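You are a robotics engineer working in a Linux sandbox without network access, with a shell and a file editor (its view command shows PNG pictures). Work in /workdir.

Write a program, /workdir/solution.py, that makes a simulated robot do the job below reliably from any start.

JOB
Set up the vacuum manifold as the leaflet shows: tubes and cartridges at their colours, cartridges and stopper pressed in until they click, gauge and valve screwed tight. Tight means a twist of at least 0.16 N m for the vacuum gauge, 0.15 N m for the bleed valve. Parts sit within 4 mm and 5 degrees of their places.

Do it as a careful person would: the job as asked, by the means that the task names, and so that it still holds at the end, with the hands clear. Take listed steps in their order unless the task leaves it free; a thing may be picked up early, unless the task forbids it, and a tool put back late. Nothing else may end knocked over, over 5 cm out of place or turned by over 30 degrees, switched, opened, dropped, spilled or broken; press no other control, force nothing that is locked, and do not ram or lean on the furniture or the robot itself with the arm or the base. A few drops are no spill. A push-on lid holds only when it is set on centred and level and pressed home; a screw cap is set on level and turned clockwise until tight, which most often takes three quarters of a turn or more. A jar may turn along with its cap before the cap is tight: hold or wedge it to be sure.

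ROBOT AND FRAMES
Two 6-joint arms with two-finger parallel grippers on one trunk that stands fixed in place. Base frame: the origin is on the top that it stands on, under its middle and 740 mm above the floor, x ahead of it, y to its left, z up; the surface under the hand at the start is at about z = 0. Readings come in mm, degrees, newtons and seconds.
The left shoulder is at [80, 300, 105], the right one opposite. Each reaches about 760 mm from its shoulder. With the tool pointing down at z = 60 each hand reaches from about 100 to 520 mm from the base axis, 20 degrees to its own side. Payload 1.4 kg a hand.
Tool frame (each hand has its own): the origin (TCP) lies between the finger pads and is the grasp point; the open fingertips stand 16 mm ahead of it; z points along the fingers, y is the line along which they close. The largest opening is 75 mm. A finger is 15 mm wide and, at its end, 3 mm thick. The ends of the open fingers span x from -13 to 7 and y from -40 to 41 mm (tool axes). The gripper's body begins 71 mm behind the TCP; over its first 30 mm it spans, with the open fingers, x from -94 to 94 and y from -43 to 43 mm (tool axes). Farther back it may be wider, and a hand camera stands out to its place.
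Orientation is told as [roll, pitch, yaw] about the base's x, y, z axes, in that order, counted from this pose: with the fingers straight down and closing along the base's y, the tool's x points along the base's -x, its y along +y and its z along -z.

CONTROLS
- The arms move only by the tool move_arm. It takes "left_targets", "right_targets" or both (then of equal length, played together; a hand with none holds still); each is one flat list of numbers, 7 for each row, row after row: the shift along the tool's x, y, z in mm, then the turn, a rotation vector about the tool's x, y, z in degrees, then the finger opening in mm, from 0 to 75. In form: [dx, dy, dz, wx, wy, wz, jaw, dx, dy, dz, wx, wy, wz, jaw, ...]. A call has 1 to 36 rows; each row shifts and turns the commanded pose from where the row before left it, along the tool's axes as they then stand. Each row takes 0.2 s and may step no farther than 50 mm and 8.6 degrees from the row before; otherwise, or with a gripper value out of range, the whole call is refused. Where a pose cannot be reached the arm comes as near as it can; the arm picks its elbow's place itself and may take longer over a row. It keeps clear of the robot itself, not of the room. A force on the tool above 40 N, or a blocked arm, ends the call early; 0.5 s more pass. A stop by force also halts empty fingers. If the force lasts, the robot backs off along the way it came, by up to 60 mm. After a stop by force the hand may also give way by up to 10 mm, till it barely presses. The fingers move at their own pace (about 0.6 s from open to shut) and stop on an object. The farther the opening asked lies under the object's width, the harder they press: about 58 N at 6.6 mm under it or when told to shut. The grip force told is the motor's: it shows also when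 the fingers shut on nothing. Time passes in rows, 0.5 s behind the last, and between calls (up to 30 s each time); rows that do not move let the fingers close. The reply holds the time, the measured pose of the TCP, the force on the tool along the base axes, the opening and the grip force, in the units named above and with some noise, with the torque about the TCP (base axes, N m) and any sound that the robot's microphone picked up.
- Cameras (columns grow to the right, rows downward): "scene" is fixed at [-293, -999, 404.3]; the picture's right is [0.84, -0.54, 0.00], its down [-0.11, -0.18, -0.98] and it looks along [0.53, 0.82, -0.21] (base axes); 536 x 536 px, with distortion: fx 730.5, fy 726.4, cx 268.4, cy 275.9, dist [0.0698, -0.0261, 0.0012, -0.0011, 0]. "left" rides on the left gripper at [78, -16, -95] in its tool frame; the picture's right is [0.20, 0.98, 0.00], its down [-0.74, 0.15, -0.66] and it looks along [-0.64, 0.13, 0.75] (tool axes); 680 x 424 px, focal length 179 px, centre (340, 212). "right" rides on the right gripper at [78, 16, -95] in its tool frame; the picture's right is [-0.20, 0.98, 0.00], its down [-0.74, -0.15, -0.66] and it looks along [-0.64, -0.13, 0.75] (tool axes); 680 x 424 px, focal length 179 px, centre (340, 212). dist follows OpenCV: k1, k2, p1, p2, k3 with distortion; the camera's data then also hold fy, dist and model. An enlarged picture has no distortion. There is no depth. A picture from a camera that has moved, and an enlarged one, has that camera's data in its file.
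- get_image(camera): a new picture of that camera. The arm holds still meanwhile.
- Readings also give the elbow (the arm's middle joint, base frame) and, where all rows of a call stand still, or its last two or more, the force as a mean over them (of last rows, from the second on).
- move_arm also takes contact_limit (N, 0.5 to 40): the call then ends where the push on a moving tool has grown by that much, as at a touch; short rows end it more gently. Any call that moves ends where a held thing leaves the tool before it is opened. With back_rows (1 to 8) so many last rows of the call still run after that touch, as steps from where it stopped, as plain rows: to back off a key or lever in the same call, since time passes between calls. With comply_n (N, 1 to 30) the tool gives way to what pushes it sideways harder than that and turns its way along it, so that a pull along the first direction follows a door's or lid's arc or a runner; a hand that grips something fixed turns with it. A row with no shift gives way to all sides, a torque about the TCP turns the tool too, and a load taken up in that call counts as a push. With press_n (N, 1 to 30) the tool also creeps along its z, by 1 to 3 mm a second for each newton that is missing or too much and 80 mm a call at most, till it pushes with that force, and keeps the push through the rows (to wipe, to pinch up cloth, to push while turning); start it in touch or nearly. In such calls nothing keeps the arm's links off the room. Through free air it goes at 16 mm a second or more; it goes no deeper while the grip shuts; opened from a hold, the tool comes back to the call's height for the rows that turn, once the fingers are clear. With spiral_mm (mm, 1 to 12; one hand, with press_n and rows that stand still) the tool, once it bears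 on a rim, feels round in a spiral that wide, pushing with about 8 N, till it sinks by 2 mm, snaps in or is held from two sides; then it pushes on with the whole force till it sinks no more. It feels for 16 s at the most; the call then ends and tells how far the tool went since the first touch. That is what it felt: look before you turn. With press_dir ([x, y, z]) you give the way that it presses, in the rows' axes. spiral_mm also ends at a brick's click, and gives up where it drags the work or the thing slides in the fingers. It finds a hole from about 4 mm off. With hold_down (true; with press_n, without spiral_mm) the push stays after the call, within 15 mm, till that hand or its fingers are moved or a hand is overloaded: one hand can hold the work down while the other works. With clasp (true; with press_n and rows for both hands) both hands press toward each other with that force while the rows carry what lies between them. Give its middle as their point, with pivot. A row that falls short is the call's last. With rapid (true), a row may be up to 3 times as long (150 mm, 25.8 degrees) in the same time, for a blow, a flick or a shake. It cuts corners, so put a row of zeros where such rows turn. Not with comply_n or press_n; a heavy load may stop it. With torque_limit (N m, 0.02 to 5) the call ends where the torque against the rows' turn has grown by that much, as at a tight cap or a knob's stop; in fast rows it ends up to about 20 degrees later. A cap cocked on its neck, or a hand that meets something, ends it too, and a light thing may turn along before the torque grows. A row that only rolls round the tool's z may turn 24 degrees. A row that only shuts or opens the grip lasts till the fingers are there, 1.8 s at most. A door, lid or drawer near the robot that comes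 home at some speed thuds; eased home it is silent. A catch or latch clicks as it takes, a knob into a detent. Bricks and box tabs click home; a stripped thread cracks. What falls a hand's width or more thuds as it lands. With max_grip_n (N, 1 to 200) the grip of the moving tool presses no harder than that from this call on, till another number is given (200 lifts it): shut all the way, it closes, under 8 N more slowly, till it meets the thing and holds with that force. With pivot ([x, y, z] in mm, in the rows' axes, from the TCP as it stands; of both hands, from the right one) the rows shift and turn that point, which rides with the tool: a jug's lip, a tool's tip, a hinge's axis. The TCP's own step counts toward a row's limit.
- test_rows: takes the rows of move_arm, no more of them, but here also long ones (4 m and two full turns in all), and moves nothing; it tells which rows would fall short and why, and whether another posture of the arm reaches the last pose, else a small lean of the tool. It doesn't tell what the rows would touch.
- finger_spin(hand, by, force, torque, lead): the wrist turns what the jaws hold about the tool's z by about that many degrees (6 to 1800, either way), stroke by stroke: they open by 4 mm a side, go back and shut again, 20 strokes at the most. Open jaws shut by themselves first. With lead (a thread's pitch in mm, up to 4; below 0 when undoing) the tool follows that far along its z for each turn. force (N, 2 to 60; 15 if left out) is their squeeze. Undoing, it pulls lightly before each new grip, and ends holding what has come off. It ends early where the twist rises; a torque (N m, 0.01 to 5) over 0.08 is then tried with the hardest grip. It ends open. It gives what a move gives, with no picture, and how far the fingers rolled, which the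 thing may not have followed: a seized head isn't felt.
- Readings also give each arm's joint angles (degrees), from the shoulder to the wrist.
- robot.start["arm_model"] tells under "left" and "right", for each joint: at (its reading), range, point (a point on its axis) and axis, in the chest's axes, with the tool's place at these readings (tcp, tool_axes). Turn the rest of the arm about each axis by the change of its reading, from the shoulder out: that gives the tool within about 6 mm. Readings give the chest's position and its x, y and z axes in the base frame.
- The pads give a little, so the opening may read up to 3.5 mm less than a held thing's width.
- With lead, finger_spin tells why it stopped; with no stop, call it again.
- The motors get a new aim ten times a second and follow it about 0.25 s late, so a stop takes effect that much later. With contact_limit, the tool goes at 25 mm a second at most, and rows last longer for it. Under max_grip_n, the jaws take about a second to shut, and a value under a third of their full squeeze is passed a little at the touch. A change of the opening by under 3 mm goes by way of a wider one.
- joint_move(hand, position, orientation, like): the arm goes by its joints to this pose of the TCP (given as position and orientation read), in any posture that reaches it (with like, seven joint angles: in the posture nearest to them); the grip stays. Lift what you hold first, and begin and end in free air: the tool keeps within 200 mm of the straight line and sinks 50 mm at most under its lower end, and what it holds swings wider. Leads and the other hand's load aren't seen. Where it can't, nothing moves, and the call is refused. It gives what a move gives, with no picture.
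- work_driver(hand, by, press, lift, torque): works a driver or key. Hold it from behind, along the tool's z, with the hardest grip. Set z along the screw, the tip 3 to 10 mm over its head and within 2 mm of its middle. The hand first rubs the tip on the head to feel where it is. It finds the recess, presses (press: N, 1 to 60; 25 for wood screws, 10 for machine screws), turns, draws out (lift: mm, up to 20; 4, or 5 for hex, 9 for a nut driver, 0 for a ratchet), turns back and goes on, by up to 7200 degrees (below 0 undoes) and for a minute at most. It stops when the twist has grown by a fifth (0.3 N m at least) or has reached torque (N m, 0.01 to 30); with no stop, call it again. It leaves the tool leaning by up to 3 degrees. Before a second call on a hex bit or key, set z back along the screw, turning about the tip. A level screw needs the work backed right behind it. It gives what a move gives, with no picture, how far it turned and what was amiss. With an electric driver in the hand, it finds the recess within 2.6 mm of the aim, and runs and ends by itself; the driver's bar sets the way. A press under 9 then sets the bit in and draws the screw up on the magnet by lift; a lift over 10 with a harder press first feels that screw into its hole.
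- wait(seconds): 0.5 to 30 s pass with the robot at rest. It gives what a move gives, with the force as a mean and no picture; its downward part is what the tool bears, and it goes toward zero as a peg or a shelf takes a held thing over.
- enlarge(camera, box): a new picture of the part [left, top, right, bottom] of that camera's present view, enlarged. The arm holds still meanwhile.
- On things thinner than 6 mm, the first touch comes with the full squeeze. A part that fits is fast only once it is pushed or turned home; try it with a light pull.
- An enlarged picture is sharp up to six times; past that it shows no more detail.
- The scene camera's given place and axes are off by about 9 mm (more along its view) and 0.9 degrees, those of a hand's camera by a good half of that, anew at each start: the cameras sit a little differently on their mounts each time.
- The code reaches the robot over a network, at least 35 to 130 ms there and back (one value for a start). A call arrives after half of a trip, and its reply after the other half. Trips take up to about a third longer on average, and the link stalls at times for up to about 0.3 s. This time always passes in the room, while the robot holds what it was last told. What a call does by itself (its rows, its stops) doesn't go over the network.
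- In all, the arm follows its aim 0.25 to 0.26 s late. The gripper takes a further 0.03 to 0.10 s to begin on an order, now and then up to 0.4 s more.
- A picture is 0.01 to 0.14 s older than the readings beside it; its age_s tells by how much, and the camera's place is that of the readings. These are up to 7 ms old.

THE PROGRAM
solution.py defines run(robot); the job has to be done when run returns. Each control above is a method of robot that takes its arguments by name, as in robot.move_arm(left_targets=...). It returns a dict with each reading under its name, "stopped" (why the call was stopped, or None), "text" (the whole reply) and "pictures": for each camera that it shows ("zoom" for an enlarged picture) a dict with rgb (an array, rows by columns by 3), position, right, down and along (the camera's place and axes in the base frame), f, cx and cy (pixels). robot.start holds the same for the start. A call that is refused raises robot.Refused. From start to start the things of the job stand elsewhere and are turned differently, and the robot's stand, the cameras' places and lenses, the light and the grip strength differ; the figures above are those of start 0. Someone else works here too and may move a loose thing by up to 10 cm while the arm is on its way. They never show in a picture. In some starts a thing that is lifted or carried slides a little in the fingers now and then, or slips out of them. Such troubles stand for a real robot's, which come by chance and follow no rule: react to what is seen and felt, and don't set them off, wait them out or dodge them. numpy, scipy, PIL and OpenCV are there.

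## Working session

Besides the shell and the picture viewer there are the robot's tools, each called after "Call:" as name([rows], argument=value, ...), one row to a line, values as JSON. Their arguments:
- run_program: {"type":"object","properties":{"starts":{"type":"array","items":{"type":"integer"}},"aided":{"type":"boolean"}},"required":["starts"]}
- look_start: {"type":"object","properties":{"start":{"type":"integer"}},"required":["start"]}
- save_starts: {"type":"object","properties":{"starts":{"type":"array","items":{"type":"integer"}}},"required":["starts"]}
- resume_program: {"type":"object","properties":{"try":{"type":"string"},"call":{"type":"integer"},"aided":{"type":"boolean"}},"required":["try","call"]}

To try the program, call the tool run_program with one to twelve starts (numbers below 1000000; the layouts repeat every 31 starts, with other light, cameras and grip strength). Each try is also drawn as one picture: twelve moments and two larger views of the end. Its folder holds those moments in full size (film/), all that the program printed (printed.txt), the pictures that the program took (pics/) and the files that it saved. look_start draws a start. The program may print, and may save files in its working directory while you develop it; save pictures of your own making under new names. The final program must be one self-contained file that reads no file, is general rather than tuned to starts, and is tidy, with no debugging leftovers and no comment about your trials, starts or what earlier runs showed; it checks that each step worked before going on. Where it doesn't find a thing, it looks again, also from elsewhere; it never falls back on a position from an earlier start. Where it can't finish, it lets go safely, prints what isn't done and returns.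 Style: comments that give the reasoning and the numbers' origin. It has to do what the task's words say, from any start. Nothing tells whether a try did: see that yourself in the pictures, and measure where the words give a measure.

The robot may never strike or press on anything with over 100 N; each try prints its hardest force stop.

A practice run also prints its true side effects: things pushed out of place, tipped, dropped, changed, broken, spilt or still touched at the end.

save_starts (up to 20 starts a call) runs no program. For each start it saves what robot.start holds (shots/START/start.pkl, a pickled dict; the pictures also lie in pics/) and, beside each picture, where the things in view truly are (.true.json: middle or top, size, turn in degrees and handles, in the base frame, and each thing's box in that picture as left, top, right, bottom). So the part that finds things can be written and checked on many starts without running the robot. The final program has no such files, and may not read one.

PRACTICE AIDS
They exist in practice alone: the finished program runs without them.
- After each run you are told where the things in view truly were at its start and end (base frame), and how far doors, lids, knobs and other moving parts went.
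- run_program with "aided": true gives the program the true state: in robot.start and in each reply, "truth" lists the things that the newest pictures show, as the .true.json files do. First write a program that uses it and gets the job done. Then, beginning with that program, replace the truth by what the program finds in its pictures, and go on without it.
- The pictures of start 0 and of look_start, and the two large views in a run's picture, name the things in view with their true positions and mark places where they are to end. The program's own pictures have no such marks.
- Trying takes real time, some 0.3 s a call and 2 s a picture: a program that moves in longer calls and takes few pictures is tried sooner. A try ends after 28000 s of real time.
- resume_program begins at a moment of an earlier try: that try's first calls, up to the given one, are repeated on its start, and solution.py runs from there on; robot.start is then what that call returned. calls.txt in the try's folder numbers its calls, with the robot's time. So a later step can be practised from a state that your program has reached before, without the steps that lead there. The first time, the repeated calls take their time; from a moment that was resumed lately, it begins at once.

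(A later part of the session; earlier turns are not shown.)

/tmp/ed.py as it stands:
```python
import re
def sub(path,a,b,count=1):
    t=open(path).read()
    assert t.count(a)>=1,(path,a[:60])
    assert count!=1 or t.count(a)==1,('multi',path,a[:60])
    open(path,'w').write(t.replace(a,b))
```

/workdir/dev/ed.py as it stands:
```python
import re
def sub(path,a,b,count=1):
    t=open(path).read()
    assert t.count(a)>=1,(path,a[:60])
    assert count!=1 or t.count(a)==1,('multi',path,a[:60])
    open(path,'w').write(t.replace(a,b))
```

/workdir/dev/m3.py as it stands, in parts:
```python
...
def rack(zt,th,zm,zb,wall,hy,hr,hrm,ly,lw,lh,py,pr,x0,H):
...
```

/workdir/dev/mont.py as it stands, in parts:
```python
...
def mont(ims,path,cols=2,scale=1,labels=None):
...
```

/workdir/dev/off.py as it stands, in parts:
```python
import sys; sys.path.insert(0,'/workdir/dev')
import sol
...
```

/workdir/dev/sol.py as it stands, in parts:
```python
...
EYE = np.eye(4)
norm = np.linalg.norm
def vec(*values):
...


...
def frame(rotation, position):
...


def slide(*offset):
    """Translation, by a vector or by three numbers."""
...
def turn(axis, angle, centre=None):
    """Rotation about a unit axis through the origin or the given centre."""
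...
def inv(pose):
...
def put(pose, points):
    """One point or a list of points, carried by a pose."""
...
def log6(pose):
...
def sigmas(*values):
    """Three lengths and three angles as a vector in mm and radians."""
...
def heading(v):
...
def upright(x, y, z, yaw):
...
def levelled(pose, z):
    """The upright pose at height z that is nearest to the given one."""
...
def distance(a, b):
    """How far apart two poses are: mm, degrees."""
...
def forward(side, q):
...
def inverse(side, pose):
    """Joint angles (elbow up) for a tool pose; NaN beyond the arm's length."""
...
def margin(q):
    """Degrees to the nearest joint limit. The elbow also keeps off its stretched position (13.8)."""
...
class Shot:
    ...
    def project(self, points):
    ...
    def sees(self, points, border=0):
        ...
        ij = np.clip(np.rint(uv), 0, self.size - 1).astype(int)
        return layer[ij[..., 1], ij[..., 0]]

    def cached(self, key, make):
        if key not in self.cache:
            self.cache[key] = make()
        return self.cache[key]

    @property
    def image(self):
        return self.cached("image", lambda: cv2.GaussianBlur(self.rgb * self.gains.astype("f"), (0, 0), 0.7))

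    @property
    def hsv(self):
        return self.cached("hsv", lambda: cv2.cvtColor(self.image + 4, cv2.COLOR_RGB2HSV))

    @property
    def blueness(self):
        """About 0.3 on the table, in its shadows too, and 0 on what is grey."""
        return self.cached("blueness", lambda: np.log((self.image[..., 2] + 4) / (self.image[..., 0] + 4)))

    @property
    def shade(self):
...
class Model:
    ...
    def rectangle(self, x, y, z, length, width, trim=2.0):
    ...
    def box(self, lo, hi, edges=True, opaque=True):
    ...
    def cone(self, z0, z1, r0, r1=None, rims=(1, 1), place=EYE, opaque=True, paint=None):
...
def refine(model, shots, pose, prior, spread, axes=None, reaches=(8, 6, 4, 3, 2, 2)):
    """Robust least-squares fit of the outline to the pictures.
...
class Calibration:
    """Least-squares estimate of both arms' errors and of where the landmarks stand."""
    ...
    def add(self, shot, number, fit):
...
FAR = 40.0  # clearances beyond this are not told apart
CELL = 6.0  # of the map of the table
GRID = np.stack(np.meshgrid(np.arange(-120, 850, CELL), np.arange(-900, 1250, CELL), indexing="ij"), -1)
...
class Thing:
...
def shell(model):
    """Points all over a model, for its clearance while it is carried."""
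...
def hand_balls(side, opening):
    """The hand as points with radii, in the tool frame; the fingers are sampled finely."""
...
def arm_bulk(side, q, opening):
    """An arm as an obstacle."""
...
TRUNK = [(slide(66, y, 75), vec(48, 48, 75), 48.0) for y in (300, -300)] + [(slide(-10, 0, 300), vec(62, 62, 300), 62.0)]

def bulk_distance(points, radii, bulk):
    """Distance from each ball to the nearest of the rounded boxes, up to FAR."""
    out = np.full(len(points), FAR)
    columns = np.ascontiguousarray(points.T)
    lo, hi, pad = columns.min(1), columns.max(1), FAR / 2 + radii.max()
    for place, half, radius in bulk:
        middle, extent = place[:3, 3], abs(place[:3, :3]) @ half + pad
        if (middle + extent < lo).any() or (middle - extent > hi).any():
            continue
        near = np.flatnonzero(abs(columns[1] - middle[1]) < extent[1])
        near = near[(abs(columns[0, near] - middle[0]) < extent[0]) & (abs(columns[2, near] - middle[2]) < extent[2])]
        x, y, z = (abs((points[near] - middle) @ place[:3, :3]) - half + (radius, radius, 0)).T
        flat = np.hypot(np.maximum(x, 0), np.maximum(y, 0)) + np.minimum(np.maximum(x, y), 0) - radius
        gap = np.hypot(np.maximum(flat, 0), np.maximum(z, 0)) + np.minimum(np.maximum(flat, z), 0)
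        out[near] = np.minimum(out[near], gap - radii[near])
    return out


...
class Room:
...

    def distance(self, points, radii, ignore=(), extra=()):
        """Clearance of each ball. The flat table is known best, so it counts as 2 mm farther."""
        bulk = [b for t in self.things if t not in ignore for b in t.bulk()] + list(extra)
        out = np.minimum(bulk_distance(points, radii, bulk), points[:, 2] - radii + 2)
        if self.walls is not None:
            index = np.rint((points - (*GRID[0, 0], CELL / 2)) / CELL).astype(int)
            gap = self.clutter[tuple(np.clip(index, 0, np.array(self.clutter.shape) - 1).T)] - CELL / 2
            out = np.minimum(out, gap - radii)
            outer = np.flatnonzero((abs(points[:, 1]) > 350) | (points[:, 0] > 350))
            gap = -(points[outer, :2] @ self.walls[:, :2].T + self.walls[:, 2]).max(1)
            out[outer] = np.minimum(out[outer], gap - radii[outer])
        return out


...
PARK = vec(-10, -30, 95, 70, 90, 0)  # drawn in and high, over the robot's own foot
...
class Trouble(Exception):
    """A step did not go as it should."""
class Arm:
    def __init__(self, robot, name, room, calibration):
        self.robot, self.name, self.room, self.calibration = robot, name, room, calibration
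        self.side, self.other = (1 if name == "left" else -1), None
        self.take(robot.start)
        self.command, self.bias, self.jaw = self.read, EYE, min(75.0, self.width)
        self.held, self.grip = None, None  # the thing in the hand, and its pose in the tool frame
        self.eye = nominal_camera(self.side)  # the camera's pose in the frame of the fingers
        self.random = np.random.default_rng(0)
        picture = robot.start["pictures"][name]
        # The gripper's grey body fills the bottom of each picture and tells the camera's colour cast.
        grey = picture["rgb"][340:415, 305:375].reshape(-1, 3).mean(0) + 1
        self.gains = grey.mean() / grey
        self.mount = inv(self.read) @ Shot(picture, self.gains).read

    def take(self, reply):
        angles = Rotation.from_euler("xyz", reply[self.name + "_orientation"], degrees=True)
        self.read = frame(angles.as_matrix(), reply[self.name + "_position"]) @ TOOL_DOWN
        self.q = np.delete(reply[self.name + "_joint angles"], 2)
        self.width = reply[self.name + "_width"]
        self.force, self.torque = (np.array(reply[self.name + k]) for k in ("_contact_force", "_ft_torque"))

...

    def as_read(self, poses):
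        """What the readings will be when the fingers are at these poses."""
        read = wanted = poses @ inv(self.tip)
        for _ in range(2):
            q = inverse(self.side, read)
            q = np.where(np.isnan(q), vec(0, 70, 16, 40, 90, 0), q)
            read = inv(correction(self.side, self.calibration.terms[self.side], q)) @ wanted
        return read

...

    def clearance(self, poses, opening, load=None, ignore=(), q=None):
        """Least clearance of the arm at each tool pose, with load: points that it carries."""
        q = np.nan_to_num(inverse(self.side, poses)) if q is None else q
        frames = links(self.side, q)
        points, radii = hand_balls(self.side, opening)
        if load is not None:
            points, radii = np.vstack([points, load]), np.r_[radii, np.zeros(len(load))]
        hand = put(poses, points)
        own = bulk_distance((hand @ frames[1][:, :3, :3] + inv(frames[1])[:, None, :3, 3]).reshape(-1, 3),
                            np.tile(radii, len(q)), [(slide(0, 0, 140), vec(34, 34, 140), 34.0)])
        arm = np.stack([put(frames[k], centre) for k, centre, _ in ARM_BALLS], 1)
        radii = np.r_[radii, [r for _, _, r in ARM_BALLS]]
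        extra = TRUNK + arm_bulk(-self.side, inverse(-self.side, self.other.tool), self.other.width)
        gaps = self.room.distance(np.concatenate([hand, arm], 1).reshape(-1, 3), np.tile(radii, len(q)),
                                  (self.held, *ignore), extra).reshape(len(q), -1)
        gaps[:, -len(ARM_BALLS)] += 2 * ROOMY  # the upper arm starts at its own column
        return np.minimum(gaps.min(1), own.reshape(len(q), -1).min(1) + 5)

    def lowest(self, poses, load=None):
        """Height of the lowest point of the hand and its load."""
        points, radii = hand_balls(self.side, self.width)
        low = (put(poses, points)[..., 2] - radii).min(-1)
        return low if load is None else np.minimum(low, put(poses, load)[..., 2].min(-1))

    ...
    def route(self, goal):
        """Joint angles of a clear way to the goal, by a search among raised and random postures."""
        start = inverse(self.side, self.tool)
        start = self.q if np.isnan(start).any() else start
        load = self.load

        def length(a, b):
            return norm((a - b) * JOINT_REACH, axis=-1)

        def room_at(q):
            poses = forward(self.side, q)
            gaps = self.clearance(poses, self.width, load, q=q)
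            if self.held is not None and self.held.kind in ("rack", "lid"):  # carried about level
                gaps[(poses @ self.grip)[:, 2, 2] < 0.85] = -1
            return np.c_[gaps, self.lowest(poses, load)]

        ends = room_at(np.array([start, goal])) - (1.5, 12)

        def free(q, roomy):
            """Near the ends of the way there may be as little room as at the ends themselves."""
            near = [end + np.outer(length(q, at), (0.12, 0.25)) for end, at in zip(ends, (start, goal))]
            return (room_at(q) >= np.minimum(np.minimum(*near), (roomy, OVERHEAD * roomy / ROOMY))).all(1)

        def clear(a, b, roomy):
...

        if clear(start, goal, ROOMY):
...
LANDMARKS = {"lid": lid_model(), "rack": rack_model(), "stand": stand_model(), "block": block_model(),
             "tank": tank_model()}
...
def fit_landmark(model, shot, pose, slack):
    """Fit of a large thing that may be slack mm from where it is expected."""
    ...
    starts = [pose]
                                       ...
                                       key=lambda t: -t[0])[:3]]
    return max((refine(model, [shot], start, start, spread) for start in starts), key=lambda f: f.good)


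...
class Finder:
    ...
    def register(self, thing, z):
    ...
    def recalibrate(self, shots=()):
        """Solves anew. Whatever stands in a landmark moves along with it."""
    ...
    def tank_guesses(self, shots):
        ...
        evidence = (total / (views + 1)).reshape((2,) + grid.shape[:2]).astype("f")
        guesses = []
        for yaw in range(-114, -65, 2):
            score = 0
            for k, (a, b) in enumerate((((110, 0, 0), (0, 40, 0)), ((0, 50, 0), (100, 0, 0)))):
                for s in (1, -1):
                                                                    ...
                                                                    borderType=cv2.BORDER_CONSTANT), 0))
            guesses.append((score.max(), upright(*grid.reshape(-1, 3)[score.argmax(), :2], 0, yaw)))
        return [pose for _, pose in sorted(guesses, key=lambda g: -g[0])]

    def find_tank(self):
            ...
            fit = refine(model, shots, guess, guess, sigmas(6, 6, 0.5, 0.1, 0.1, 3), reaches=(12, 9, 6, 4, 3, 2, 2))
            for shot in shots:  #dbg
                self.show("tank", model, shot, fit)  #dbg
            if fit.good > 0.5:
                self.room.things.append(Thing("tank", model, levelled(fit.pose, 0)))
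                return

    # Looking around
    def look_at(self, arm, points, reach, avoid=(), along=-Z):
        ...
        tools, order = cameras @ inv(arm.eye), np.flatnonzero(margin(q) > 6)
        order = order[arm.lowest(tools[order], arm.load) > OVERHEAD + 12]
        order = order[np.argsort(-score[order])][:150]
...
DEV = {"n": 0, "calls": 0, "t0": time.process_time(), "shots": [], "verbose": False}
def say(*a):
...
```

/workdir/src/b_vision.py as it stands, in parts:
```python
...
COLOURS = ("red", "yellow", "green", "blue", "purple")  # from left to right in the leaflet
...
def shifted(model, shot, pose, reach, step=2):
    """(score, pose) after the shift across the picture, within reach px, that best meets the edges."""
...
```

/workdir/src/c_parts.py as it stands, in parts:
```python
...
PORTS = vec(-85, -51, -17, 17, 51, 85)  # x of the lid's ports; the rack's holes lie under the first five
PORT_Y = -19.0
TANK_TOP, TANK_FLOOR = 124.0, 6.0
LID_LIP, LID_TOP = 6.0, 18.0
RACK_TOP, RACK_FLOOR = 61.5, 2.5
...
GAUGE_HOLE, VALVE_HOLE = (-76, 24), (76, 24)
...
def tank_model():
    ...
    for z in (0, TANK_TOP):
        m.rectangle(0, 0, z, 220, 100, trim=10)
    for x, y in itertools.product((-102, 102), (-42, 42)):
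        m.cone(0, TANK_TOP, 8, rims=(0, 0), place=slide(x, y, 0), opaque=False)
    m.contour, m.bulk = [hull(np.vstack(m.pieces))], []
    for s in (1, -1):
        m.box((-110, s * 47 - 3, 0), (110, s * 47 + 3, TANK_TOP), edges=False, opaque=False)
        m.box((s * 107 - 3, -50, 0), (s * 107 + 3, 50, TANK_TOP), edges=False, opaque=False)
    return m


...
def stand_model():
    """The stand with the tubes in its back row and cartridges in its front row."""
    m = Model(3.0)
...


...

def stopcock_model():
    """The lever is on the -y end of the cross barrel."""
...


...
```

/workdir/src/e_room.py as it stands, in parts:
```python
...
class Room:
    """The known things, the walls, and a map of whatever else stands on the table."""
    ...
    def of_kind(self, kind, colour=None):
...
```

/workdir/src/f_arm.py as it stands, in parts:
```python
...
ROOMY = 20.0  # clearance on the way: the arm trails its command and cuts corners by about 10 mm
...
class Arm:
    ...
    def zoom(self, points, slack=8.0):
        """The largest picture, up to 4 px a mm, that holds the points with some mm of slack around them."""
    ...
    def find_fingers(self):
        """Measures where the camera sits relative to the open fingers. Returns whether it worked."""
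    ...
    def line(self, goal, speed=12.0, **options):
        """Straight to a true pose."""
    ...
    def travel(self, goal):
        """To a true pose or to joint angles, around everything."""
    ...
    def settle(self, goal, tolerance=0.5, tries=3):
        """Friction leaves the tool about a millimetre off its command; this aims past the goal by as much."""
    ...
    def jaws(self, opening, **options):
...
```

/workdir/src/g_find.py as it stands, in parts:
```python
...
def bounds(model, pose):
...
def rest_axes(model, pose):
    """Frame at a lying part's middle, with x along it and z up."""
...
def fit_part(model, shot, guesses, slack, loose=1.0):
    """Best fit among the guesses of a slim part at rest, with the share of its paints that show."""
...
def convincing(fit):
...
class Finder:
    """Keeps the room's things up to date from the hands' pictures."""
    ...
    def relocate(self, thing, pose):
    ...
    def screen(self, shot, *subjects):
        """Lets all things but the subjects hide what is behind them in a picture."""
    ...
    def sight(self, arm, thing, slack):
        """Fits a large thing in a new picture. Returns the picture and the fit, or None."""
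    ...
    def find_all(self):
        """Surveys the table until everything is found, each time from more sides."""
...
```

```bash
cd /workdir; cat > /tmp/e1.py <<'EOF'
import sys; sys.path.insert(0,'/workdir/dev')
from ed import sub
C='/workdir/src/c_parts.py'
sub(C,'TANK_TOP, TANK_FLOOR = 124.0, 6.0','TANK_TOP, TANK_FLOOR = 120.0, 6.0')
sub(C,'m.rectangle(0, 0, z, 220, 100, trim=10)','m.rectangle(0, 0, z, 222, 102, trim=10)')
sub(C,'''itertools.product((-102, 102), (-42, 42)):
        m.cone(0, TANK_TOP, 8,''','''itertools.product((-104, 104), (-44, 44)):
        m.cone(0, TANK_TOP, 7,''')
sub(C,'''        m.box((-110, s * 47 - 3, 0), (110, s * 47 + 3, TANK_TOP), edges=False, opaque=False)
        m.box((s * 107 - 3, -50, 0), (s * 107 + 3, 50, TANK_TOP), edges=False, opaque=False)''',
'''        m.box((-111, s * 47.5 - 3.5, 0), (111, s * 47.5 + 3.5, TANK_TOP), edges=False, opaque=False)
        m.box((s * 107.5 - 3.5, -51, 0), (s * 107.5 + 3.5, 51, TANK_TOP), edges=False, opaque=False)''')
G='/workdir/src/g_find.py'
sub(G,'(((110, 0, 0), (0, 40, 0)), ((0, 50, 0), (100, 0, 0)))','(((111, 0, 0), (0, 40, 0)), ((0, 51, 0), (100, 0, 0)))')
sub(G,'''        guesses = []
        for yaw in range(-114''','''        # The table shows through the tank.
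        floor = self.room.floor[tuple(np.rint((grid[..., :2] - GRID[0, 0]) / CELL).astype(int).T)].T
        floor = cv2.blur(floor.astype("f"), (80, 32)) > 0.6
        guesses = []
        for yaw in range(-114''')
sub(G,'''            guesses.append((score.max(), upright(*grid.reshape(-1, 3)[score.argmax(), :2], 0, yaw)))''',
'''            guesses.append(((score * floor).max(), upright(*points[(score * floor).argmax(), :2], 0, yaw)))''')
sub(G,'''            for shot in shots:  #dbg
                self.show("tank", model, shot, fit)  #dbg
            if fit.good > 0.5:
                self.room.things.append(Thing("tank", model, levelled(fit.pose, 0)))
                return
''','''            fits = [fit_landmark(model, shot, fit.pose, 0) for shot in shots]
            for shot, single in zip(shots, fits):  #dbg
                self.show("tank", model, shot, single)  #dbg
            if np.median([f.good for f in fits]) > 0.65:
                tank = Thing("tank", model, fit.pose)
                self.room.things.append(tank)
                self.register(tank, 0.0)
                for shot, single in zip(shots, fits):
                    self.calibration.add(shot, tank.landmark, single)
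                self.recalibrate()
                return
''')
sub(G,'''    return max((refine(model, [shot], start, start, spread) for start in starts), key=lambda f: f.good)
''','''    fit = max((refine(model, [shot], start, start, spread) for start in starts), key=lambda f: f.good)
    if model.contour and fit.count:  # a faint contour is about three times less sure than a sharp edge
        fit.information = fit.information / 9
    return fit
''')
E='/workdir/src/e_room.py'
sub(E,'''The flat table is known best, so it counts as 2 mm farther."""''','''The fingers may come close to the flat table, so it counts as 7 mm farther."""''')
sub(E,'points[:, 2] - radii + 2)','points[:, 2] - radii + 7)')
F='/workdir/src/f_arm.py'
sub(F,'''    def clearance(self, poses, opening, load=None, ignore=(), q=None):
        """Least clearance of the arm at each tool pose, with load: points that it carries."""''',
'''    def clearance(self, poses, opening, load=None, ignore=(), q=None, alone=False):
        """Least clearance of the arm at each tool pose, with load: points that it carries.

        Alone, it reckons with the other arm standing aside.
        """''')
sub(F,'''        extra = TRUNK + arm_bulk(-self.side, inverse(-self.side, self.other.tool), self.other.width)
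''','''        other = self.other.aside if alone else self.other.posture
        extra = TRUNK + arm_bulk(-self.side, other, self.other.width)
''')
sub(F,'''    def as_read(self, poses):''','''    @property
    def posture(self):
        """The joint angles that truly go with that pose."""
        q = inverse(self.side, self.tool)
        return self.q if np.isnan(q).any() else q

    def as_read(self, poses):''')
sub(F,'''        start = inverse(self.side, self.tool)
        start = self.q if np.isnan(start).any() else start
        load = self.load
''','''        start, load = self.posture, self.load
''')
sub(F,'''    def lowest(self, poses, load=None):
        """Height of the lowest point of the hand and its load."""
        points, radii = hand_balls(self.side, self.width)''','''    def lowest(self, poses, opening, load=None):
        """Height of the lowest point of the hand and its load."""
        points, radii = hand_balls(self.side, opening)''')
sub(F,'self.lowest(poses, load)]','self.lowest(poses, self.width, load)]')
sub(G,'arm.lowest(tools[order], arm.load)','arm.lowest(tools[order], arm.width, arm.load)')
sub(F,'''        ends = room_at(np.array([start, goal])) - (1.5, 12)
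''','''        ends = room_at(np.array([start, goal]))
        ends -= np.c_[(1.5, 1.5), 1.5 + 0.12 * ends[:, 1]]
''')
sub(F,'''        self.held, self.grip = None, None''','''        self.aside = PARK  # where it waits while the other arm works
        self.held, self.grip = None, None''')
sub(F,'''        self.width = reply[self.name + "_width"]
''','''        self.width, self.heard = reply[self.name + "_width"], reply["text"]
''')
EOF
python3 /tmp/e1.py
cat > src/h_plan.py <<'EOF'
# ---------------------------------------------------------------------------------------------
# Choosing grips, and places to set a thing down where no single grip serves both ends

STANDOFF = 40.0  # the fingers come and go along their own axis from so far
LIFT = 14.0  # a thing is lifted so far clear of where it rested
ANY_SPIN = np.arange(0, 360, 10)


class Grip:
    """A way to hold a thing: its pose in the tool frame.

    The fingers close on the point at; slant is the angle between them and the thing's downward
    axis, positive with its tip on the camera's side. The point lies ahead of the TCP by ahead or,
    for a thing that lies on the table, so that the fingertips pass its axis by bite.
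    """

    def __init__(self, at, width, slant, cost, spin=0, ahead=None, bite=None, gap=4.5):
        if bite is not None:
            sine, cosine = abs(math.sin(math.radians(slant))), abs(math.cos(math.radians(slant)))
            ahead = (16 * sine + 6 * cosine - bite) / sine
        self.point = vec(1, 0, ahead)
        self.pose = slide(self.point) @ turn(Y, slant + 180) @ turn(Z, spin) @ slide(-vec(*at))
        self.width, self.opening, self.slant, self.cost = width, min(75.0, width + 2 * gap), slant, cost


def grips_for(kind):
    """Steep grips cost least, since with them the camera looks down on the work."""
    def standing(z, width, slants, ahead=6, cost=0.0, spin=0):
        return [Grip((0, 0, z), width, a, cost + abs(a) / 40, spin, ahead) for a in slants]

    def lying(z, width, height):
        return [Grip((0, 0, z), width, a, 0.5 + abs(a) / 40 + 2 * (abs(a) > 90), bite=min(height - 1.8, 10))
                for a in (62, 68, 75, 83, 90, 100, 112, -42, -50, -60, -72, -85, -100, -115, -130)]

    steep = np.arange(-30, 53, 7.5)
    if kind == "rack":
        return [Grip((0, 14, 90), 17.3, a, abs(a) / 40, spin, ahead=4, gap=8)
                for a in (-15, 0, 10, 20, 30, 40, 50) for spin in range(0, 360, 15)]
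    if kind == "lid":  # across its fin or, less firmly, by the fin's ends
        return [Grip((0, 15, 31), 50.6 if spin % 180 else 13, a, abs(a) / 40 + (spin % 180 > 0), spin, ahead=6, gap=9)
                for a in steep for spin in (0, 90, 180, 270)]
    if kind == "tube":
        return standing(90, 15.8, steep, 8) + lying(84, 15.8, 8)
    if kind == "cartridge":  # by its flange, or by the barrel with the fingers clear of the flange
        return standing(75, 20.8, steep, 8) + lying(38, 15.5, 8.5)
    if kind == "stopcock":  # by the ends of its cross barrel
        return standing(33, 22, steep, 8) + lying(30, 22, 6.5)
    if kind == "stopper":
        return standing(32, 14.8, steep, 8) + lying(30, 14.8, 7.4)
    if kind == "valve":
        return standing(34, 25.8, steep) + lying(33.5, 25.8, 12.9)
    return standing(42, 42, steep) + lying(42, 42, 21) + standing(42, 42, range(128, 233, 13), 9, -3)


GRIPS = {kind: grips_for(kind) for kind in ("rack", "lid", "tube", "cartridge", "stopcock", "stopper", "valve", "gauge")}
SQUEEZE = {"tube": 20, "cartridge": 30}  # N; all else takes the full squeeze


class Place:
    """Where a thing rests or could rest: in a seat, so deep. It may as well be spun about its axis by any of spins."""

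    def __init__(self, pose, seat=None, depth=0.0, spins=(0,), cost=0.0, steepest=999):
        self.pose, self.seat, self.depth, self.cost, self.steepest = pose, seat, depth, cost, steepest
        self.spins = np.array(spins)

    def poses(self):
        return self.pose @ turn(Z, self.spins)


def resting(thing, pose, seat=None, depth=0.0, cost=0.0):
    """The place with the spins that make no difference to a grip. A stopcock rolls into line between the pads."""
    spins = {"rack": (0,), "lid": (0,), "stopcock": (0, 180)}.get(thing.kind, ANY_SPIN)
    if thing.kind not in LANDMARKS and abs(pose[2, 2]) < 0.8:  # counted from straight above
        pose = pose @ turn(Z, heading(pose[2, :2]))
        spins = np.add.outer((0, 180), (0, -8, 8, -16, 16, -25, 25)).ravel()
    return Place(pose, seat, depth, spins, cost)


def stages(tools, depth):
    """The poses that the hand goes through at a place: at it, drawn back, lifted."""
    return np.stack([tools, tools @ slide(0, 0, -STANDOFF), slide(0, 0, depth + LIFT) @ tools,
                     tools @ slide(0, 0, -STANDOFF / 2), slide(0, 0, (depth + LIFT) / 2) @ tools])


def rate(arm, thing, place, grips, careful=True):
    """Cost of each grip at a place, with each spin; infinite where the arm cannot take it."""
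    tools = place.poses() @ inv(np.array([g.pose for g in grips]))[:, None]
    costs = np.full(tools.shape[:2], np.inf)
    allowed = vec(*[abs(g.slant) <= place.steepest for g in grips])[:, None] * (tools[..., 2, 2] < 0.1) > 0
    if allowed.any():
        spare = margin(inverse(arm.side, stages(tools[allowed], place.depth)[:3 if careful else 1])).min(0)
        costs[allowed] = np.where(spare > 3, np.maximum(16 - spare, 0) / 8, np.inf) + 4 * tools[allowed][:, 2, 1] ** 2
    for opening in {g.opening for g in grips} if careful else ():
        some = np.isfinite(costs) & (vec(*[g.opening for g in grips]) == opening)[:, None]
        costs[some] += np.where(arm.lowest(tools[some], opening) > 0.3, 0, np.inf)
        some &= np.isfinite(costs)
        if some.any():
            gaps = arm.clearance(stages(tools[some], place.depth).reshape(-1, 4, 4), opening,
                                 ignore=(thing,), alone=True).reshape(5, -1).min(0)
            costs[some] += np.where(gaps > 1.2, np.maximum(8 - gaps, 0) ** 2 / 12, np.inf)
    return costs + place.cost + vec(*[g.cost / 2 for g in grips])[:, None]


def stopovers(thing, room, holes, random):
    """Free holes, and places on the bare table with room around them."""
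    places = [resting(thing, pose, seat, depth) for seat, pose, depth in holes
              if all(t is thing or norm(t.pose[:3, 3] - pose[:3, 3]) > 12 for t in room.things)]
    rests = [EYE] if thing.kind in LANDMARKS else [slide(-thing.model.length / 2, 0, 0) @ thing.model.rests[0]]
    spots = np.c_[random.uniform((90, -450), (520, 850), (2500, 2)), np.zeros(2500)]
    spots[:800] = (thing.pose[:3, 3] + random.normal(size=(800, 3)) * 40) * (1, 1, 0)
    poses = slide(spots) @ turn(Z, random.uniform(0, 360, len(spots))) @ rests[0]
    points = shell(thing.model)
    points = points[put(rests[0], points)[:, 2] < 25][::2]
    world = (put(poses, points) * (1, 1, 0) + 9 * Z).reshape(-1, 3)
    gaps = room.distance(world, np.zeros(len(world)), (thing,), TRUNK + FEET, table=False).reshape(len(poses), -1).min(1)
    roomy = np.flatnonzero(gaps > (9 if thing.kind in LANDMARKS else 22))
    # A round part may roll once it is laid down, so a hole is better for it.
    return places + [resting(thing, poses[k], cost=1.5 + max(0, 20 - gaps[k]) / 10 + 3 * (thing.kind == "tube"))
                     for k in random.permutation(roomy)[:200]]


def plan(arms, thing, goals, find_stopovers):
    """The cheapest chain of carries to one of the goals. Returns (cost, arm, grip, tool pose, next place)."""
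    grips = GRIPS[thing.kind]
    places = [resting(thing, thing.pose, thing.seat, thing.depth)] + goals

    def rated(place, careful):
        return np.concatenate([rate(arm, thing, place, grips, careful) for arm in arms])

    tables = [rated(place, True) for place in places]
    costs, checked = np.array([t.min(1) for t in tables]), set(range(len(places)))
    ends = slice(1, len(places))
    if (costs[0] + costs[ends]).min() > 9 and np.isfinite(costs[0]).any():
        places += find_stopovers()
        costs = np.array([*costs, *(rated(place, False).min(1) for place in places[len(costs):])])
    while True:
        # Backward from the goals: what the rest costs with each grip in hand, then from each place.
        rest, nexts = np.full(len(places), np.inf), []
        rest[ends] = 0
        for _ in range(3):
            onward = (costs + rest[:, None]).min(0)
            grip = (costs + onward).argmin(1)
            nexts.insert(0, (grip, (costs + rest[:, None]).argmin(0)[grip]))
            total = (costs + onward).min(1)
            rest = total + 3.0  # each further carry is a further chance to fail
            rest[ends] = 0
        if not np.isfinite(total[0]):
            raise Trouble(f"no grip takes the {thing.name} to its place")
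        chain = [0]
        for _, place in nexts:
            if not 0 < chain[-1] < ends.stop:
                chain.append(place[chain[-1]])
        if set(chain) <= checked:
            break
        for k in set(chain) - checked:
            costs[k] = rated(places[k], True).min(1)
            checked.add(k)
    first = nexts[0][0][0]
    grip = grips[first % len(grips)]
    say("plan", thing.name, round(total[0], 1), "hops", len(chain) - 1, arms[first // len(grips)].name, "slant", grip.slant, "w", grip.width)  #dbg
    return (total[0], arms[first // len(grips)], grip,
            places[0].poses()[tables[0][first].argmin()] @ inv(grip.pose), places[chain[1]])
EOF
python3 - <<'EOF'
import sys; sys.path.insert(0,'/workdir/dev')
from ed import sub
E='/workdir/src/e_room.py'
sub(E,'def distance(self, points, radii, ignore=(), extra=()):','def distance(self, points, radii, ignore=(), extra=(), table=True):')
sub(E,'points[:, 2] - radii + 7)','points[:, 2] - radii + 7 if table else FAR)')
sub(E,'''

def bulk_distance''','''FEET = [(slide(60, y, 0), vec(42, 100, 6), 0.0) for y in (300, -300)]  # the plates that the columns stand on


def bulk_distance''')
EOF
git -C /workdir status >/dev/null 2>&1 || echo nogit; mv src/h_job.py src/j_job.py; python3 dev/build.py; grep -n "TRUNK =" -A3 dev/sol.py; head -5 runs/013_start10/calls.txt; tail -2 runs/013_start10/calls.txt
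cat > /tmp/a.py <<'EOF'
import sys; sys.path.insert(0,'/workdir/dev')
from off import *
run='/workdir/runs/013_start10'
job=load(run+'/found.pkl')[0]
ims=[]
for side,c in ((1,300),(-1,-300)):
  for s in job.finder.overview:
    g=np.stack(np.meshgrid(np.arange(180,-60,-.6),np.arange(c+160,c-160,-.6),[3],indexing='ij'),-1)[:,:,0]
    uv=s.project(g).astype('f')
    if s.sees(vec(100,c,0)[None])[0] and s.side==side:
        im=cv2.remap(s.rgb,uv[...,0],uv[...,1],1)
        cv2.rectangle(im,(int(60/.6),int(78/.6)),(int(260/.6),int(162/.6)),(255,0,0),1); ims.append(im)
mont(ims[:6],'/tmp/m.png',3,0.8)
EOF
python3 /tmp/a.py
```

```text
nogit
882:TRUNK = [(slide(66, y, 75), vec(48, 48, 75), 48.0) for y in (300, -300)] + [(slide(-10, 0, 300), vec(62, 62, 300), 62.0)]
883-FEET = [(slide(60, y, 0), vec(42, 100, 6), 0.0) for y in (300, -300)]  # the plates that the columns stand on
884-
885-
1 2.2 s move_arm
2 2.2 s enlarge
3 4.6 s move_arm
4 4.7 s enlarge
5 8.9 s move_arm
128 180.7 s move_arm
129 180.8 s enlarge
```

View /tmp/m.png

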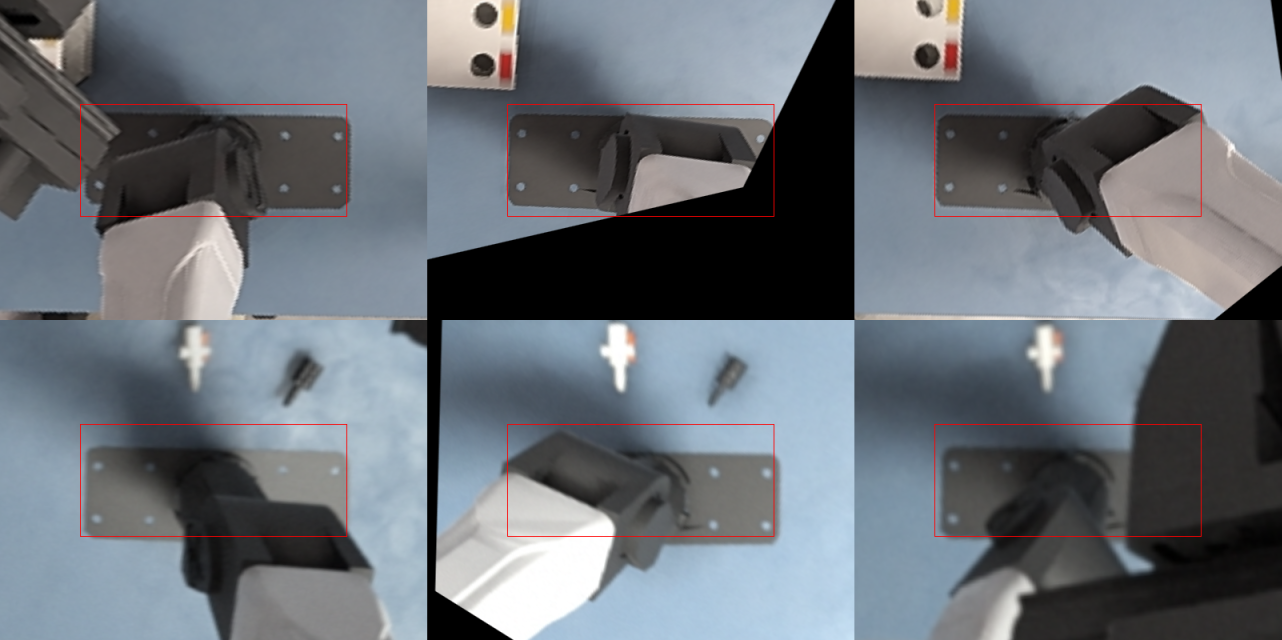

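```bash
cd /workdir; python3 - <<'EOF'
import sys; sys.path.insert(0,'/workdir/dev')
from ed import sub
sub('/workdir/src/e_room.py','FEET = [(slide(60, y, 0), vec(42, 100, 6), 0.0)','FEET = [(slide(59, y, 0), vec(38, 101, 5), 0.0)')
sub('/workdir/src/f_arm.py','extra = TRUNK + arm_bulk(-self.side, other','extra = TRUNK + FEET + arm_bulk(-self.side, other')
G='/workdir/src/g_find.py'
t=open(G).read()
t+='''
    # Things that are being worked with

    def check(self, arm, thing, slack=6.0):
        """Measures a resting thing anew from where the hand is. Returns whether it is still there."""
        if thing.kind in LANDMARKS:
            seen = self.sight(arm, thing, slack)
            if seen and distance(seen[1].pose, thing.pose)[0] > 4 or seen and thing.landmark is None:
                self.relocate(thing, seen[1].pose)
                self.register(thing, self.calibration.heights[thing.landmark] if thing.landmark is not None
                              else thing.pose[2, 3])
            if seen:
                self.calibration.add(seen[0], thing.landmark, seen[1])
                self.recalibrate()
            return bool(seen)
        shot = self.screen(arm.zoom(bounds(thing.model, thing.pose), slack + 6), thing)
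        guesses = [thing.pose]
        if thing.seat is None and abs(thing.pose[2, 2]) < 0.8:
            axes = rest_axes(thing.model, thing.pose)
            guesses += [axes @ turn(Z, a) @ inv(axes) @ thing.pose for a in (-7, 7)]
        fit = fit_part(thing.model, shot, guesses, slack)
        self.show(thing.name, thing.model, shot, fit)  #dbg
        if convincing(fit):
            say("   moved by", log6(inv(thing.pose) @ fit.pose)[:3])  #dbg
            thing.pose = fit.pose
        return convincing(fit)

    def check_grip(self, arm, point, shot=None):
        """Measures how the held thing sits in the fingers, which hold it at the point. Returns whether it is there."""
        thing, tool = arm.held, arm.tool
        large = thing.kind in LANDMARKS
        shot = shot or self.screen(arm.zoom(bounds(thing.model, tool @ arm.grip), 8), thing)
        # The pads fix it along y; it can slide along them and swing between them.
        axes, best = tool @ slide(point), None
        spread = sigmas(2, 0.5, 1.5, 1, 6, 4 if large else 1.5)
        for swings, slips in (((0,), (0,)), ((0, -5, 5, -10, 10, -18, 18, -28, 28), (0, -3, 3, -7, -12))):
            guesses = [axes @ turn(Y, a) @ inv(axes) @ tool @ arm.grip @ slide(0, 0, d) for a in swings for d in slips]
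            for _, start in sorted((shifted(thing.model, shot, g, 10) for g in guesses), key=lambda t: -t[0])[:3]:
                start = slide(axes[:3, 1] * (axes[:3, 1] @ (axes[:3, 3] - put(start @ inv(arm.grip), point)))) @ start
                fit = refine(thing.model, [shot], start, start, spread, axes, (12, 9, 6, 4, 3, 2, 2))
                best = fit if best is None or fit.good > best.good else best
            if best.good > 0.7:
                break
        self.show("held " + thing.name, thing.model, shot, best)  #dbg
        if best.count > 25 and best.good > 0.5:
            change = log6(slide(-point) @ inv(tool) @ best.pose @ inv(arm.grip) @ slide(point))  #dbg
            say("   grip changed", change[:3], np.degrees(change[3:]))  #dbg
            arm.grip, thing.pose = inv(tool) @ best.pose, best.pose
        return best.count > 25 and best.good > 0.5
'''
open(G,'w').write(t)
EOF
cat > src/j_job.py <<'EOF'
# ---------------------------------------------------------------------------------------------
# The job

class Job:
    def __init__(self, robot):
        self.robot, self.room, self.calibration = robot, Room(), Calibration()
        self.arms = [Arm(robot, name, self.room, self.calibration) for name in ("left", "right")]
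        self.arms[0].other, self.arms[1].other = self.arms[1], self.arms[0]
        self.finder = Finder(self.arms, self.room, self.calibration)

    def prepare(self):
        """Draws the arms in, measures the cameras on their mounts and finds everything."""
        for arm in self.arms:
            arm.jaw = 75.0
            arm.travel(PARK)
            for change in (0, 25, -25):
                if change:
                    arm.travel(PARK + (0, 0, 0, -12, change, change))
                if arm.find_fingers():
                    break
        self.finder.find_all()
        self.choose_asides()

    def choose_asides(self):
        """Each arm waits swung outward, as far as the walls leave it room."""
        for arm in self.arms:
            options = PARK + np.outer((-65, -50, -35, -20, 0), (1, 0, 0, 0, 0, 0))
            gaps = arm.clearance(forward(arm.side, options), 75)
            arm.aside = options[np.minimum(gaps, ROOMY + 10).argmax()]

    def make_way(self, arm):
        """Has the other arm stand aside."""
        if abs(arm.other.posture - arm.other.aside).max() > 5:
            arm.other.travel(arm.other.aside)

    # Where things belong

    def goals(self, thing):
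        one = self.room.one
        if thing.kind in ("rack", "lid"):  # the tank stands across the robot's view, its -y to the front
            z, depth = (TANK_FLOOR, TANK_TOP - TANK_FLOOR) if thing.kind == "rack" else (TANK_TOP - LID_LIP, LID_LIP)
            return [Place(one("tank").pose @ slide(0, 0, z), one("tank"), depth)]
        if thing.kind == "tube":
            # Where the fingers cannot go down into the tank, the tube slides the last bit through the rack.
            pose = one("rack").pose @ slide(PORTS[COLOURS.index(thing.colour)], PORT_Y, RACK_FLOOR)
            return [Place(pose @ slide(0, 0, up), one("rack"), TANK_TOP - TANK_FLOOR - RACK_FLOOR - 8 - up, ANY_SPIN, up / 6)
                    for up in (1.5, 8, 16, 26)]
        lid = one("lid")
        if thing.kind in ("gauge", "valve"):
            x, y = GAUGE_HOLE if thing.kind == "gauge" else VALVE_HOLE
            return [Place(lid.pose @ slide(x, y, LID_TOP - 4), lid, 4.0, ANY_SPIN)]
        if thing.kind == "cartridge":
            x = PORTS[COLOURS.index(thing.colour)]
            return [Place(lid.pose @ slide(x, PORT_Y, LID_TOP + 30 - 8), lid, 8.0, ANY_SPIN)]
        ports = [lid.pose @ slide(x, PORT_Y, LID_TOP - 19) for x in (PORTS[5:] if thing.kind == "stopper" else PORTS[:5])]
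        return [Place(pose, lid, 19.0, ANY_SPIN) for pose in ports
                if all(not t.done or norm(t.pose[:3, 3] - pose[:3, 3]) > 10 for t in self.room.of_kind(thing.kind))]

    def plan(self, thing):
        holes = [] if thing.kind in LANDMARKS else self.finder.holes(thing.kind)
        return plan(self.arms, thing, self.goals(thing), lambda: stopovers(thing, self.room, holes, self.arms[0].random))

    # Taking and leaving

    def pick(self, arm, thing, grip, tool):
        """Takes a thing up. Returns whether it is in the hand."""
        wanted = inv(thing.pose) @ tool
        self.make_way(arm)
        arm.jaw = grip.opening
        arm.travel(tool @ slide(0, 0, -STANDOFF))
        if not self.finder.check(arm, thing):
            raise Trouble(f"the {thing.name} is not where it was")
        tools = resting(thing, thing.pose).poses() @ inv(grip.pose)
        tool = tools[distance(tools, tool)[1].argmin()]
        tool = slide(0, 0, max(0, 1.2 - arm.lowest(tool, grip.opening))) @ tool
        arm.line(tool @ slide(0, 0, -STANDOFF + 8))
        arm.line(tool @ slide(0, 0, -12))
        arm.settle(tool @ slide(0, 0, -12), 0.7)
        arm.line(tool, 6.0)
        arm.settle(tool, 0.7, 2)
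        say("   at grasp", log6(inv(tool) @ arm.tool)[:3], "F", arm.force)  #dbg
        arm.jaws(0, max_grip_n=SQUEEZE.get(thing.kind, 200))
        say("   closed", arm.width, "of", grip.width, "F", arm.force, "grip", DEV["last"][arm.name + "_grasp_force"])  #dbg
        if not grip.width - 4.5 < arm.width < grip.width + 2:
            self.leave(arm, grip.opening)
            return False
        arm.held, arm.grip, arm.point = thing, inv(tool) @ tools[distance(tools, tool)[1].argmin()] @ grip.pose, grip.point
        depth, thing.seat, thing.depth, thing.landmark = thing.depth, None, 0.0, None
        arm.line(slide(0, 0, depth + LIFT) @ tool, 10.0)
        self.finder.check_grip(arm, arm.point)
        return True

    def leave(self, arm, opening):
        """Lets go and draws the fingers back."""
        arm.held = None
        arm.jaws(opening)
        arm.line(arm.tool @ slide(0, 0, -STANDOFF))

    def bring(self, arm, grip, place):
        """Takes the held thing to just above a place and lines it up. Returns the thing's pose there."""
        thing = arm.held
        actual = Grip((0, 0, 0), grip.width, grip.slant, 0)
        actual.pose, actual.opening = arm.grip, grip.opening
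        costs = rate(arm, thing, place, [actual])[0]
        if not np.isfinite(costs.min()):
            costs = rate(arm, thing, place, [grip])[0]
        pose, seat = place.poses()[costs.argmin()], place.seat
        above = slide(0, 0, place.depth + LIFT)
        arm.travel(above @ pose @ inv(arm.grip))
        if seat is not None:
            relative = inv(seat.pose) @ pose
            say("   seat seen", self.finder.check(arm, seat, 3))  #dbg
            pose = seat.pose @ relative
        self.finder.check_grip(arm, arm.point)
        return pose
EOF
cat > /tmp/a.py <<'EOF'
import sys; sys.path.insert(0,'/workdir/dev')
from off import *
import os,time; os.chdir('/tmp/w')
sol.say=lambda *a: print(*a,end=' ')
def dry(run):
    job=load(run+'/found.pkl')[0]
    for a in job.arms: a.aside=PARK
    if job.room.one('tank') is None: return
    job.choose_asides(); print(run,[a.aside[0] for a in job.arms])
    for kinds in (('rack',),('tube',),('lid',),('gauge','valve'),('stopcock','stopper'),('cartridge',)):
        for t in [t for t in job.room.things if t.kind in kinds]:
            for hop in range(3):
                t0=time.time()
                try: cost,arm,grip,tool,place=job.plan(t)
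                except Trouble as e:
                    print('FAIL',t.name,t.pose[:3,3],t.pose[:3,2].round(2).tolist()); place=job.goals(t)[0]; cost=None
                print(f'{time.time()-t0:.1f}s',t.pose[:3,3].round(),'->',place.pose[:3,3].round())
                t.pose,t.seat,t.depth=place.pose,place.seat,place.depth
                if place.seat is not None and place.seat.kind in('tank','rack','lid'): t.done=True;break
for r in sys.argv[1:]: dry('/workdir/runs/'+r)
EOF
cp /tmp/a.py dev/dry.py; python3 dev/build.py; python3 dev/dry.py 013_start10 013_start9
```

```text
/workdir/runs/013_start10 [np.float64(-75.0), np.float64(-75.0)]
plan rack 0.8 hops 1 left slant 30 w 17.3 0.1s [223. 430.  -1.] -> [320. 102.   6.]
plan red tube 3.2 hops 1 right slant 52.5 w 15.8 0.5s [ 448. -179.    4.] -> [303. 188.  16.]
plan green tube 4.3 hops 1 left slant 45.0 w 15.8 0.5s [444. -91.   4.] -> [301. 120.  24.]
plan blue tube 1.7 hops 1 right slant 52.5 w 15.8 0.6s [ 450. -223.    4.] -> [300.  86.  10.]
plan purple tube 1.6 hops 1 right slant 37.5 w 15.8 0.7s [ 446. -135.    4.] -> [300.  52.  10.]
plan yellow tube 4.1 hops 1 right slant 45.0 w 15.8 0.6s [ 452. -273.    5.] -> [302. 154.  24.]
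plan lid 0.9 hops 1 left slant 37.5 w 13 0.0s [434. 509.  -1.] -> [320. 102. 114.]
plan gauge 0.7 hops 1 left slant 22.5 w 42 0.3s [ 291. -143.   12.] -> [345. 178. 128.]
plan valve 0.8 hops 1 right slant 30.0 w 25.8 0.3s [ 284. -232.   14.] -> [342.  26. 128.]
FAIL stopcock [196.5 122.8   5.4] [0.97, -0.26, -0.01]
1.0s [197. 123.   5.] -> [303. 188. 113.]
FAIL stopcock [ 129.2 -284.2    5.4] [1.0, 0.04, 0.02]
0.9s [ 129. -284.    5.] -> [302. 154. 113.]
FAIL stopcock [224.3 -63.7   6. ] [0.97, 0.26, 0.0]
0.7s [224. -64.   6.] -> [301. 120. 113.]
plan stopcock 6.7 hops 1 right slant 90 w 22 0.5s [ 511. -205.    5.] -> [300.  86. 113.]
plan stopcock 4.3 hops 1 right slant 90 w 22 0.3s [ 429. -359.    6.] -> [300.  52. 113.]
FAIL stopper [ 485.3 -498.9    7.3] [0.8, -0.59, 0.0]
0.3s [ 485. -499.    7.] -> [299.  18. 113.]
plan red cartridge 1.3 hops 1 right slant 52.5 w 20.8 0.2s [ 404. -226.    4.] -> [303. 188. 154.]
plan blue cartridge 0.9 hops 1 right slant 37.5 w 20.8 0.2s [ 399. -138.    4.] -> [300.  86. 154.]
FAIL purple cartridge [ 346.2 -248.9    5.1] [0.05, 1.0, 0.05]
0.2s [ 346. -249.    5.] -> [300.  52. 154.]
plan yellow cartridge 13.5 hops 2 right slant 112 w 15.5 0.8s [ 350. -130.    8.] -> [168. 163.   7.]
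plan yellow cartridge 2.2 hops 1 left slant 62 w 15.5 0.2s [168. 163.   7.] -> [302. 154. 154.]
plan green cartridge 4.0 hops 1 right slant -50 w 15.5 0.3s [ 387. -355.    6.] -> [301. 120. 154.]
/workdir/runs/013_start9 [np.float64(-75.0), np.float64(-75.0)]
plan rack 0.8 hops 1 left slant 30 w 17.3 0.0s [224. 519.  -0.] -> [339. 210.   6.]
plan red tube 6.6 hops 1 left slant 52.5 w 15.8 0.3s [511. -74.   4.] -> [320. 295.  24.]
plan yellow tube 4.8 hops 1 left slant 52.5 w 15.8 0.5s [ 504. -162.    4.] -> [320. 261.  24.]
plan blue tube 2.6 hops 1 right slant 62 w 15.8 0.5s [ 508. -118.    4.] -> [320. 193.  10.]
plan purple tube 2.7 hops 1 left slant 37.5 w 15.8 0.5s [515. -30.   4.] -> [319. 159.  16.]
plan green tube 4.7 hops 1 left slant 52.5 w 15.8 0.5s [514.  19.   7.] -> [320. 227.  24.]
plan lid 7.9 hops 2 left slant 15.0 w 13 0.2s [491. 544.  -1.] -> [452. 514.   0.]
plan lid 1.6 hops 1 left slant 22.5 w 50.6 0.0s [452. 514.   0.] -> [339. 210. 114.]
plan valve 0.6 hops 1 left slant 22.5 w 25.8 0.3s [ 316. -119.   14.] -> [362. 134. 128.]
FAIL gauge [154.  -25.2  52.5] [0.01, 0.01, -1.0]
5.3s [154. -25.  52.] -> [363. 286. 128.]
FAIL stopcock [455.8 158.1   4.9] [0.72, 0.69, -0.01]
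0.8s [456. 158.   5.] -> [320. 295. 113.]
FAIL stopcock [477.2 103.6   4.8] [-0.7, 0.71, 0.01]
0.8s [477. 104.   5.] -> [320. 261. 113.]
plan stopcock 2.9 hops 1 left slant -50 w 22 0.5s [208.  10.   7.] -> [319. 159. 113.]
plan stopper 2.0 hops 1 left slant -42 w 14.8 0.2s [  76. -130.    8.] -> [319. 125. 113.]
plan stopcock 4.3 hops 1 right slant 83 w 22 0.5s [ 133. -215.    6.] -> [320. 227. 113.]
FAIL stopcock [197.2 346.1   6.4] [0.99, -0.15, 0.0]
0.3s [197. 346.   6.] -> [320. 193. 113.]
plan red cartridge 1.0 hops 1 left slant 37.5 w 20.8 0.1s [ 459. -115.    4.] -> [320. 295. 154.]
plan blue cartridge 0.9 hops 1 left slant 37.5 w 20.8 0.2s [466. -28.   4.] -> [320. 193. 154.]
plan green cartridge 4.7 hops 1 right slant 90 w 15.5 0.2s [ 357. -212.    7.] -> [320. 227. 154.]
FAIL purple cartridge [345.9 -77.8   6.7] [0.01, 1.0, 0.05]
0.2s [346. -78.   7.] -> [319. 159. 154.]
```

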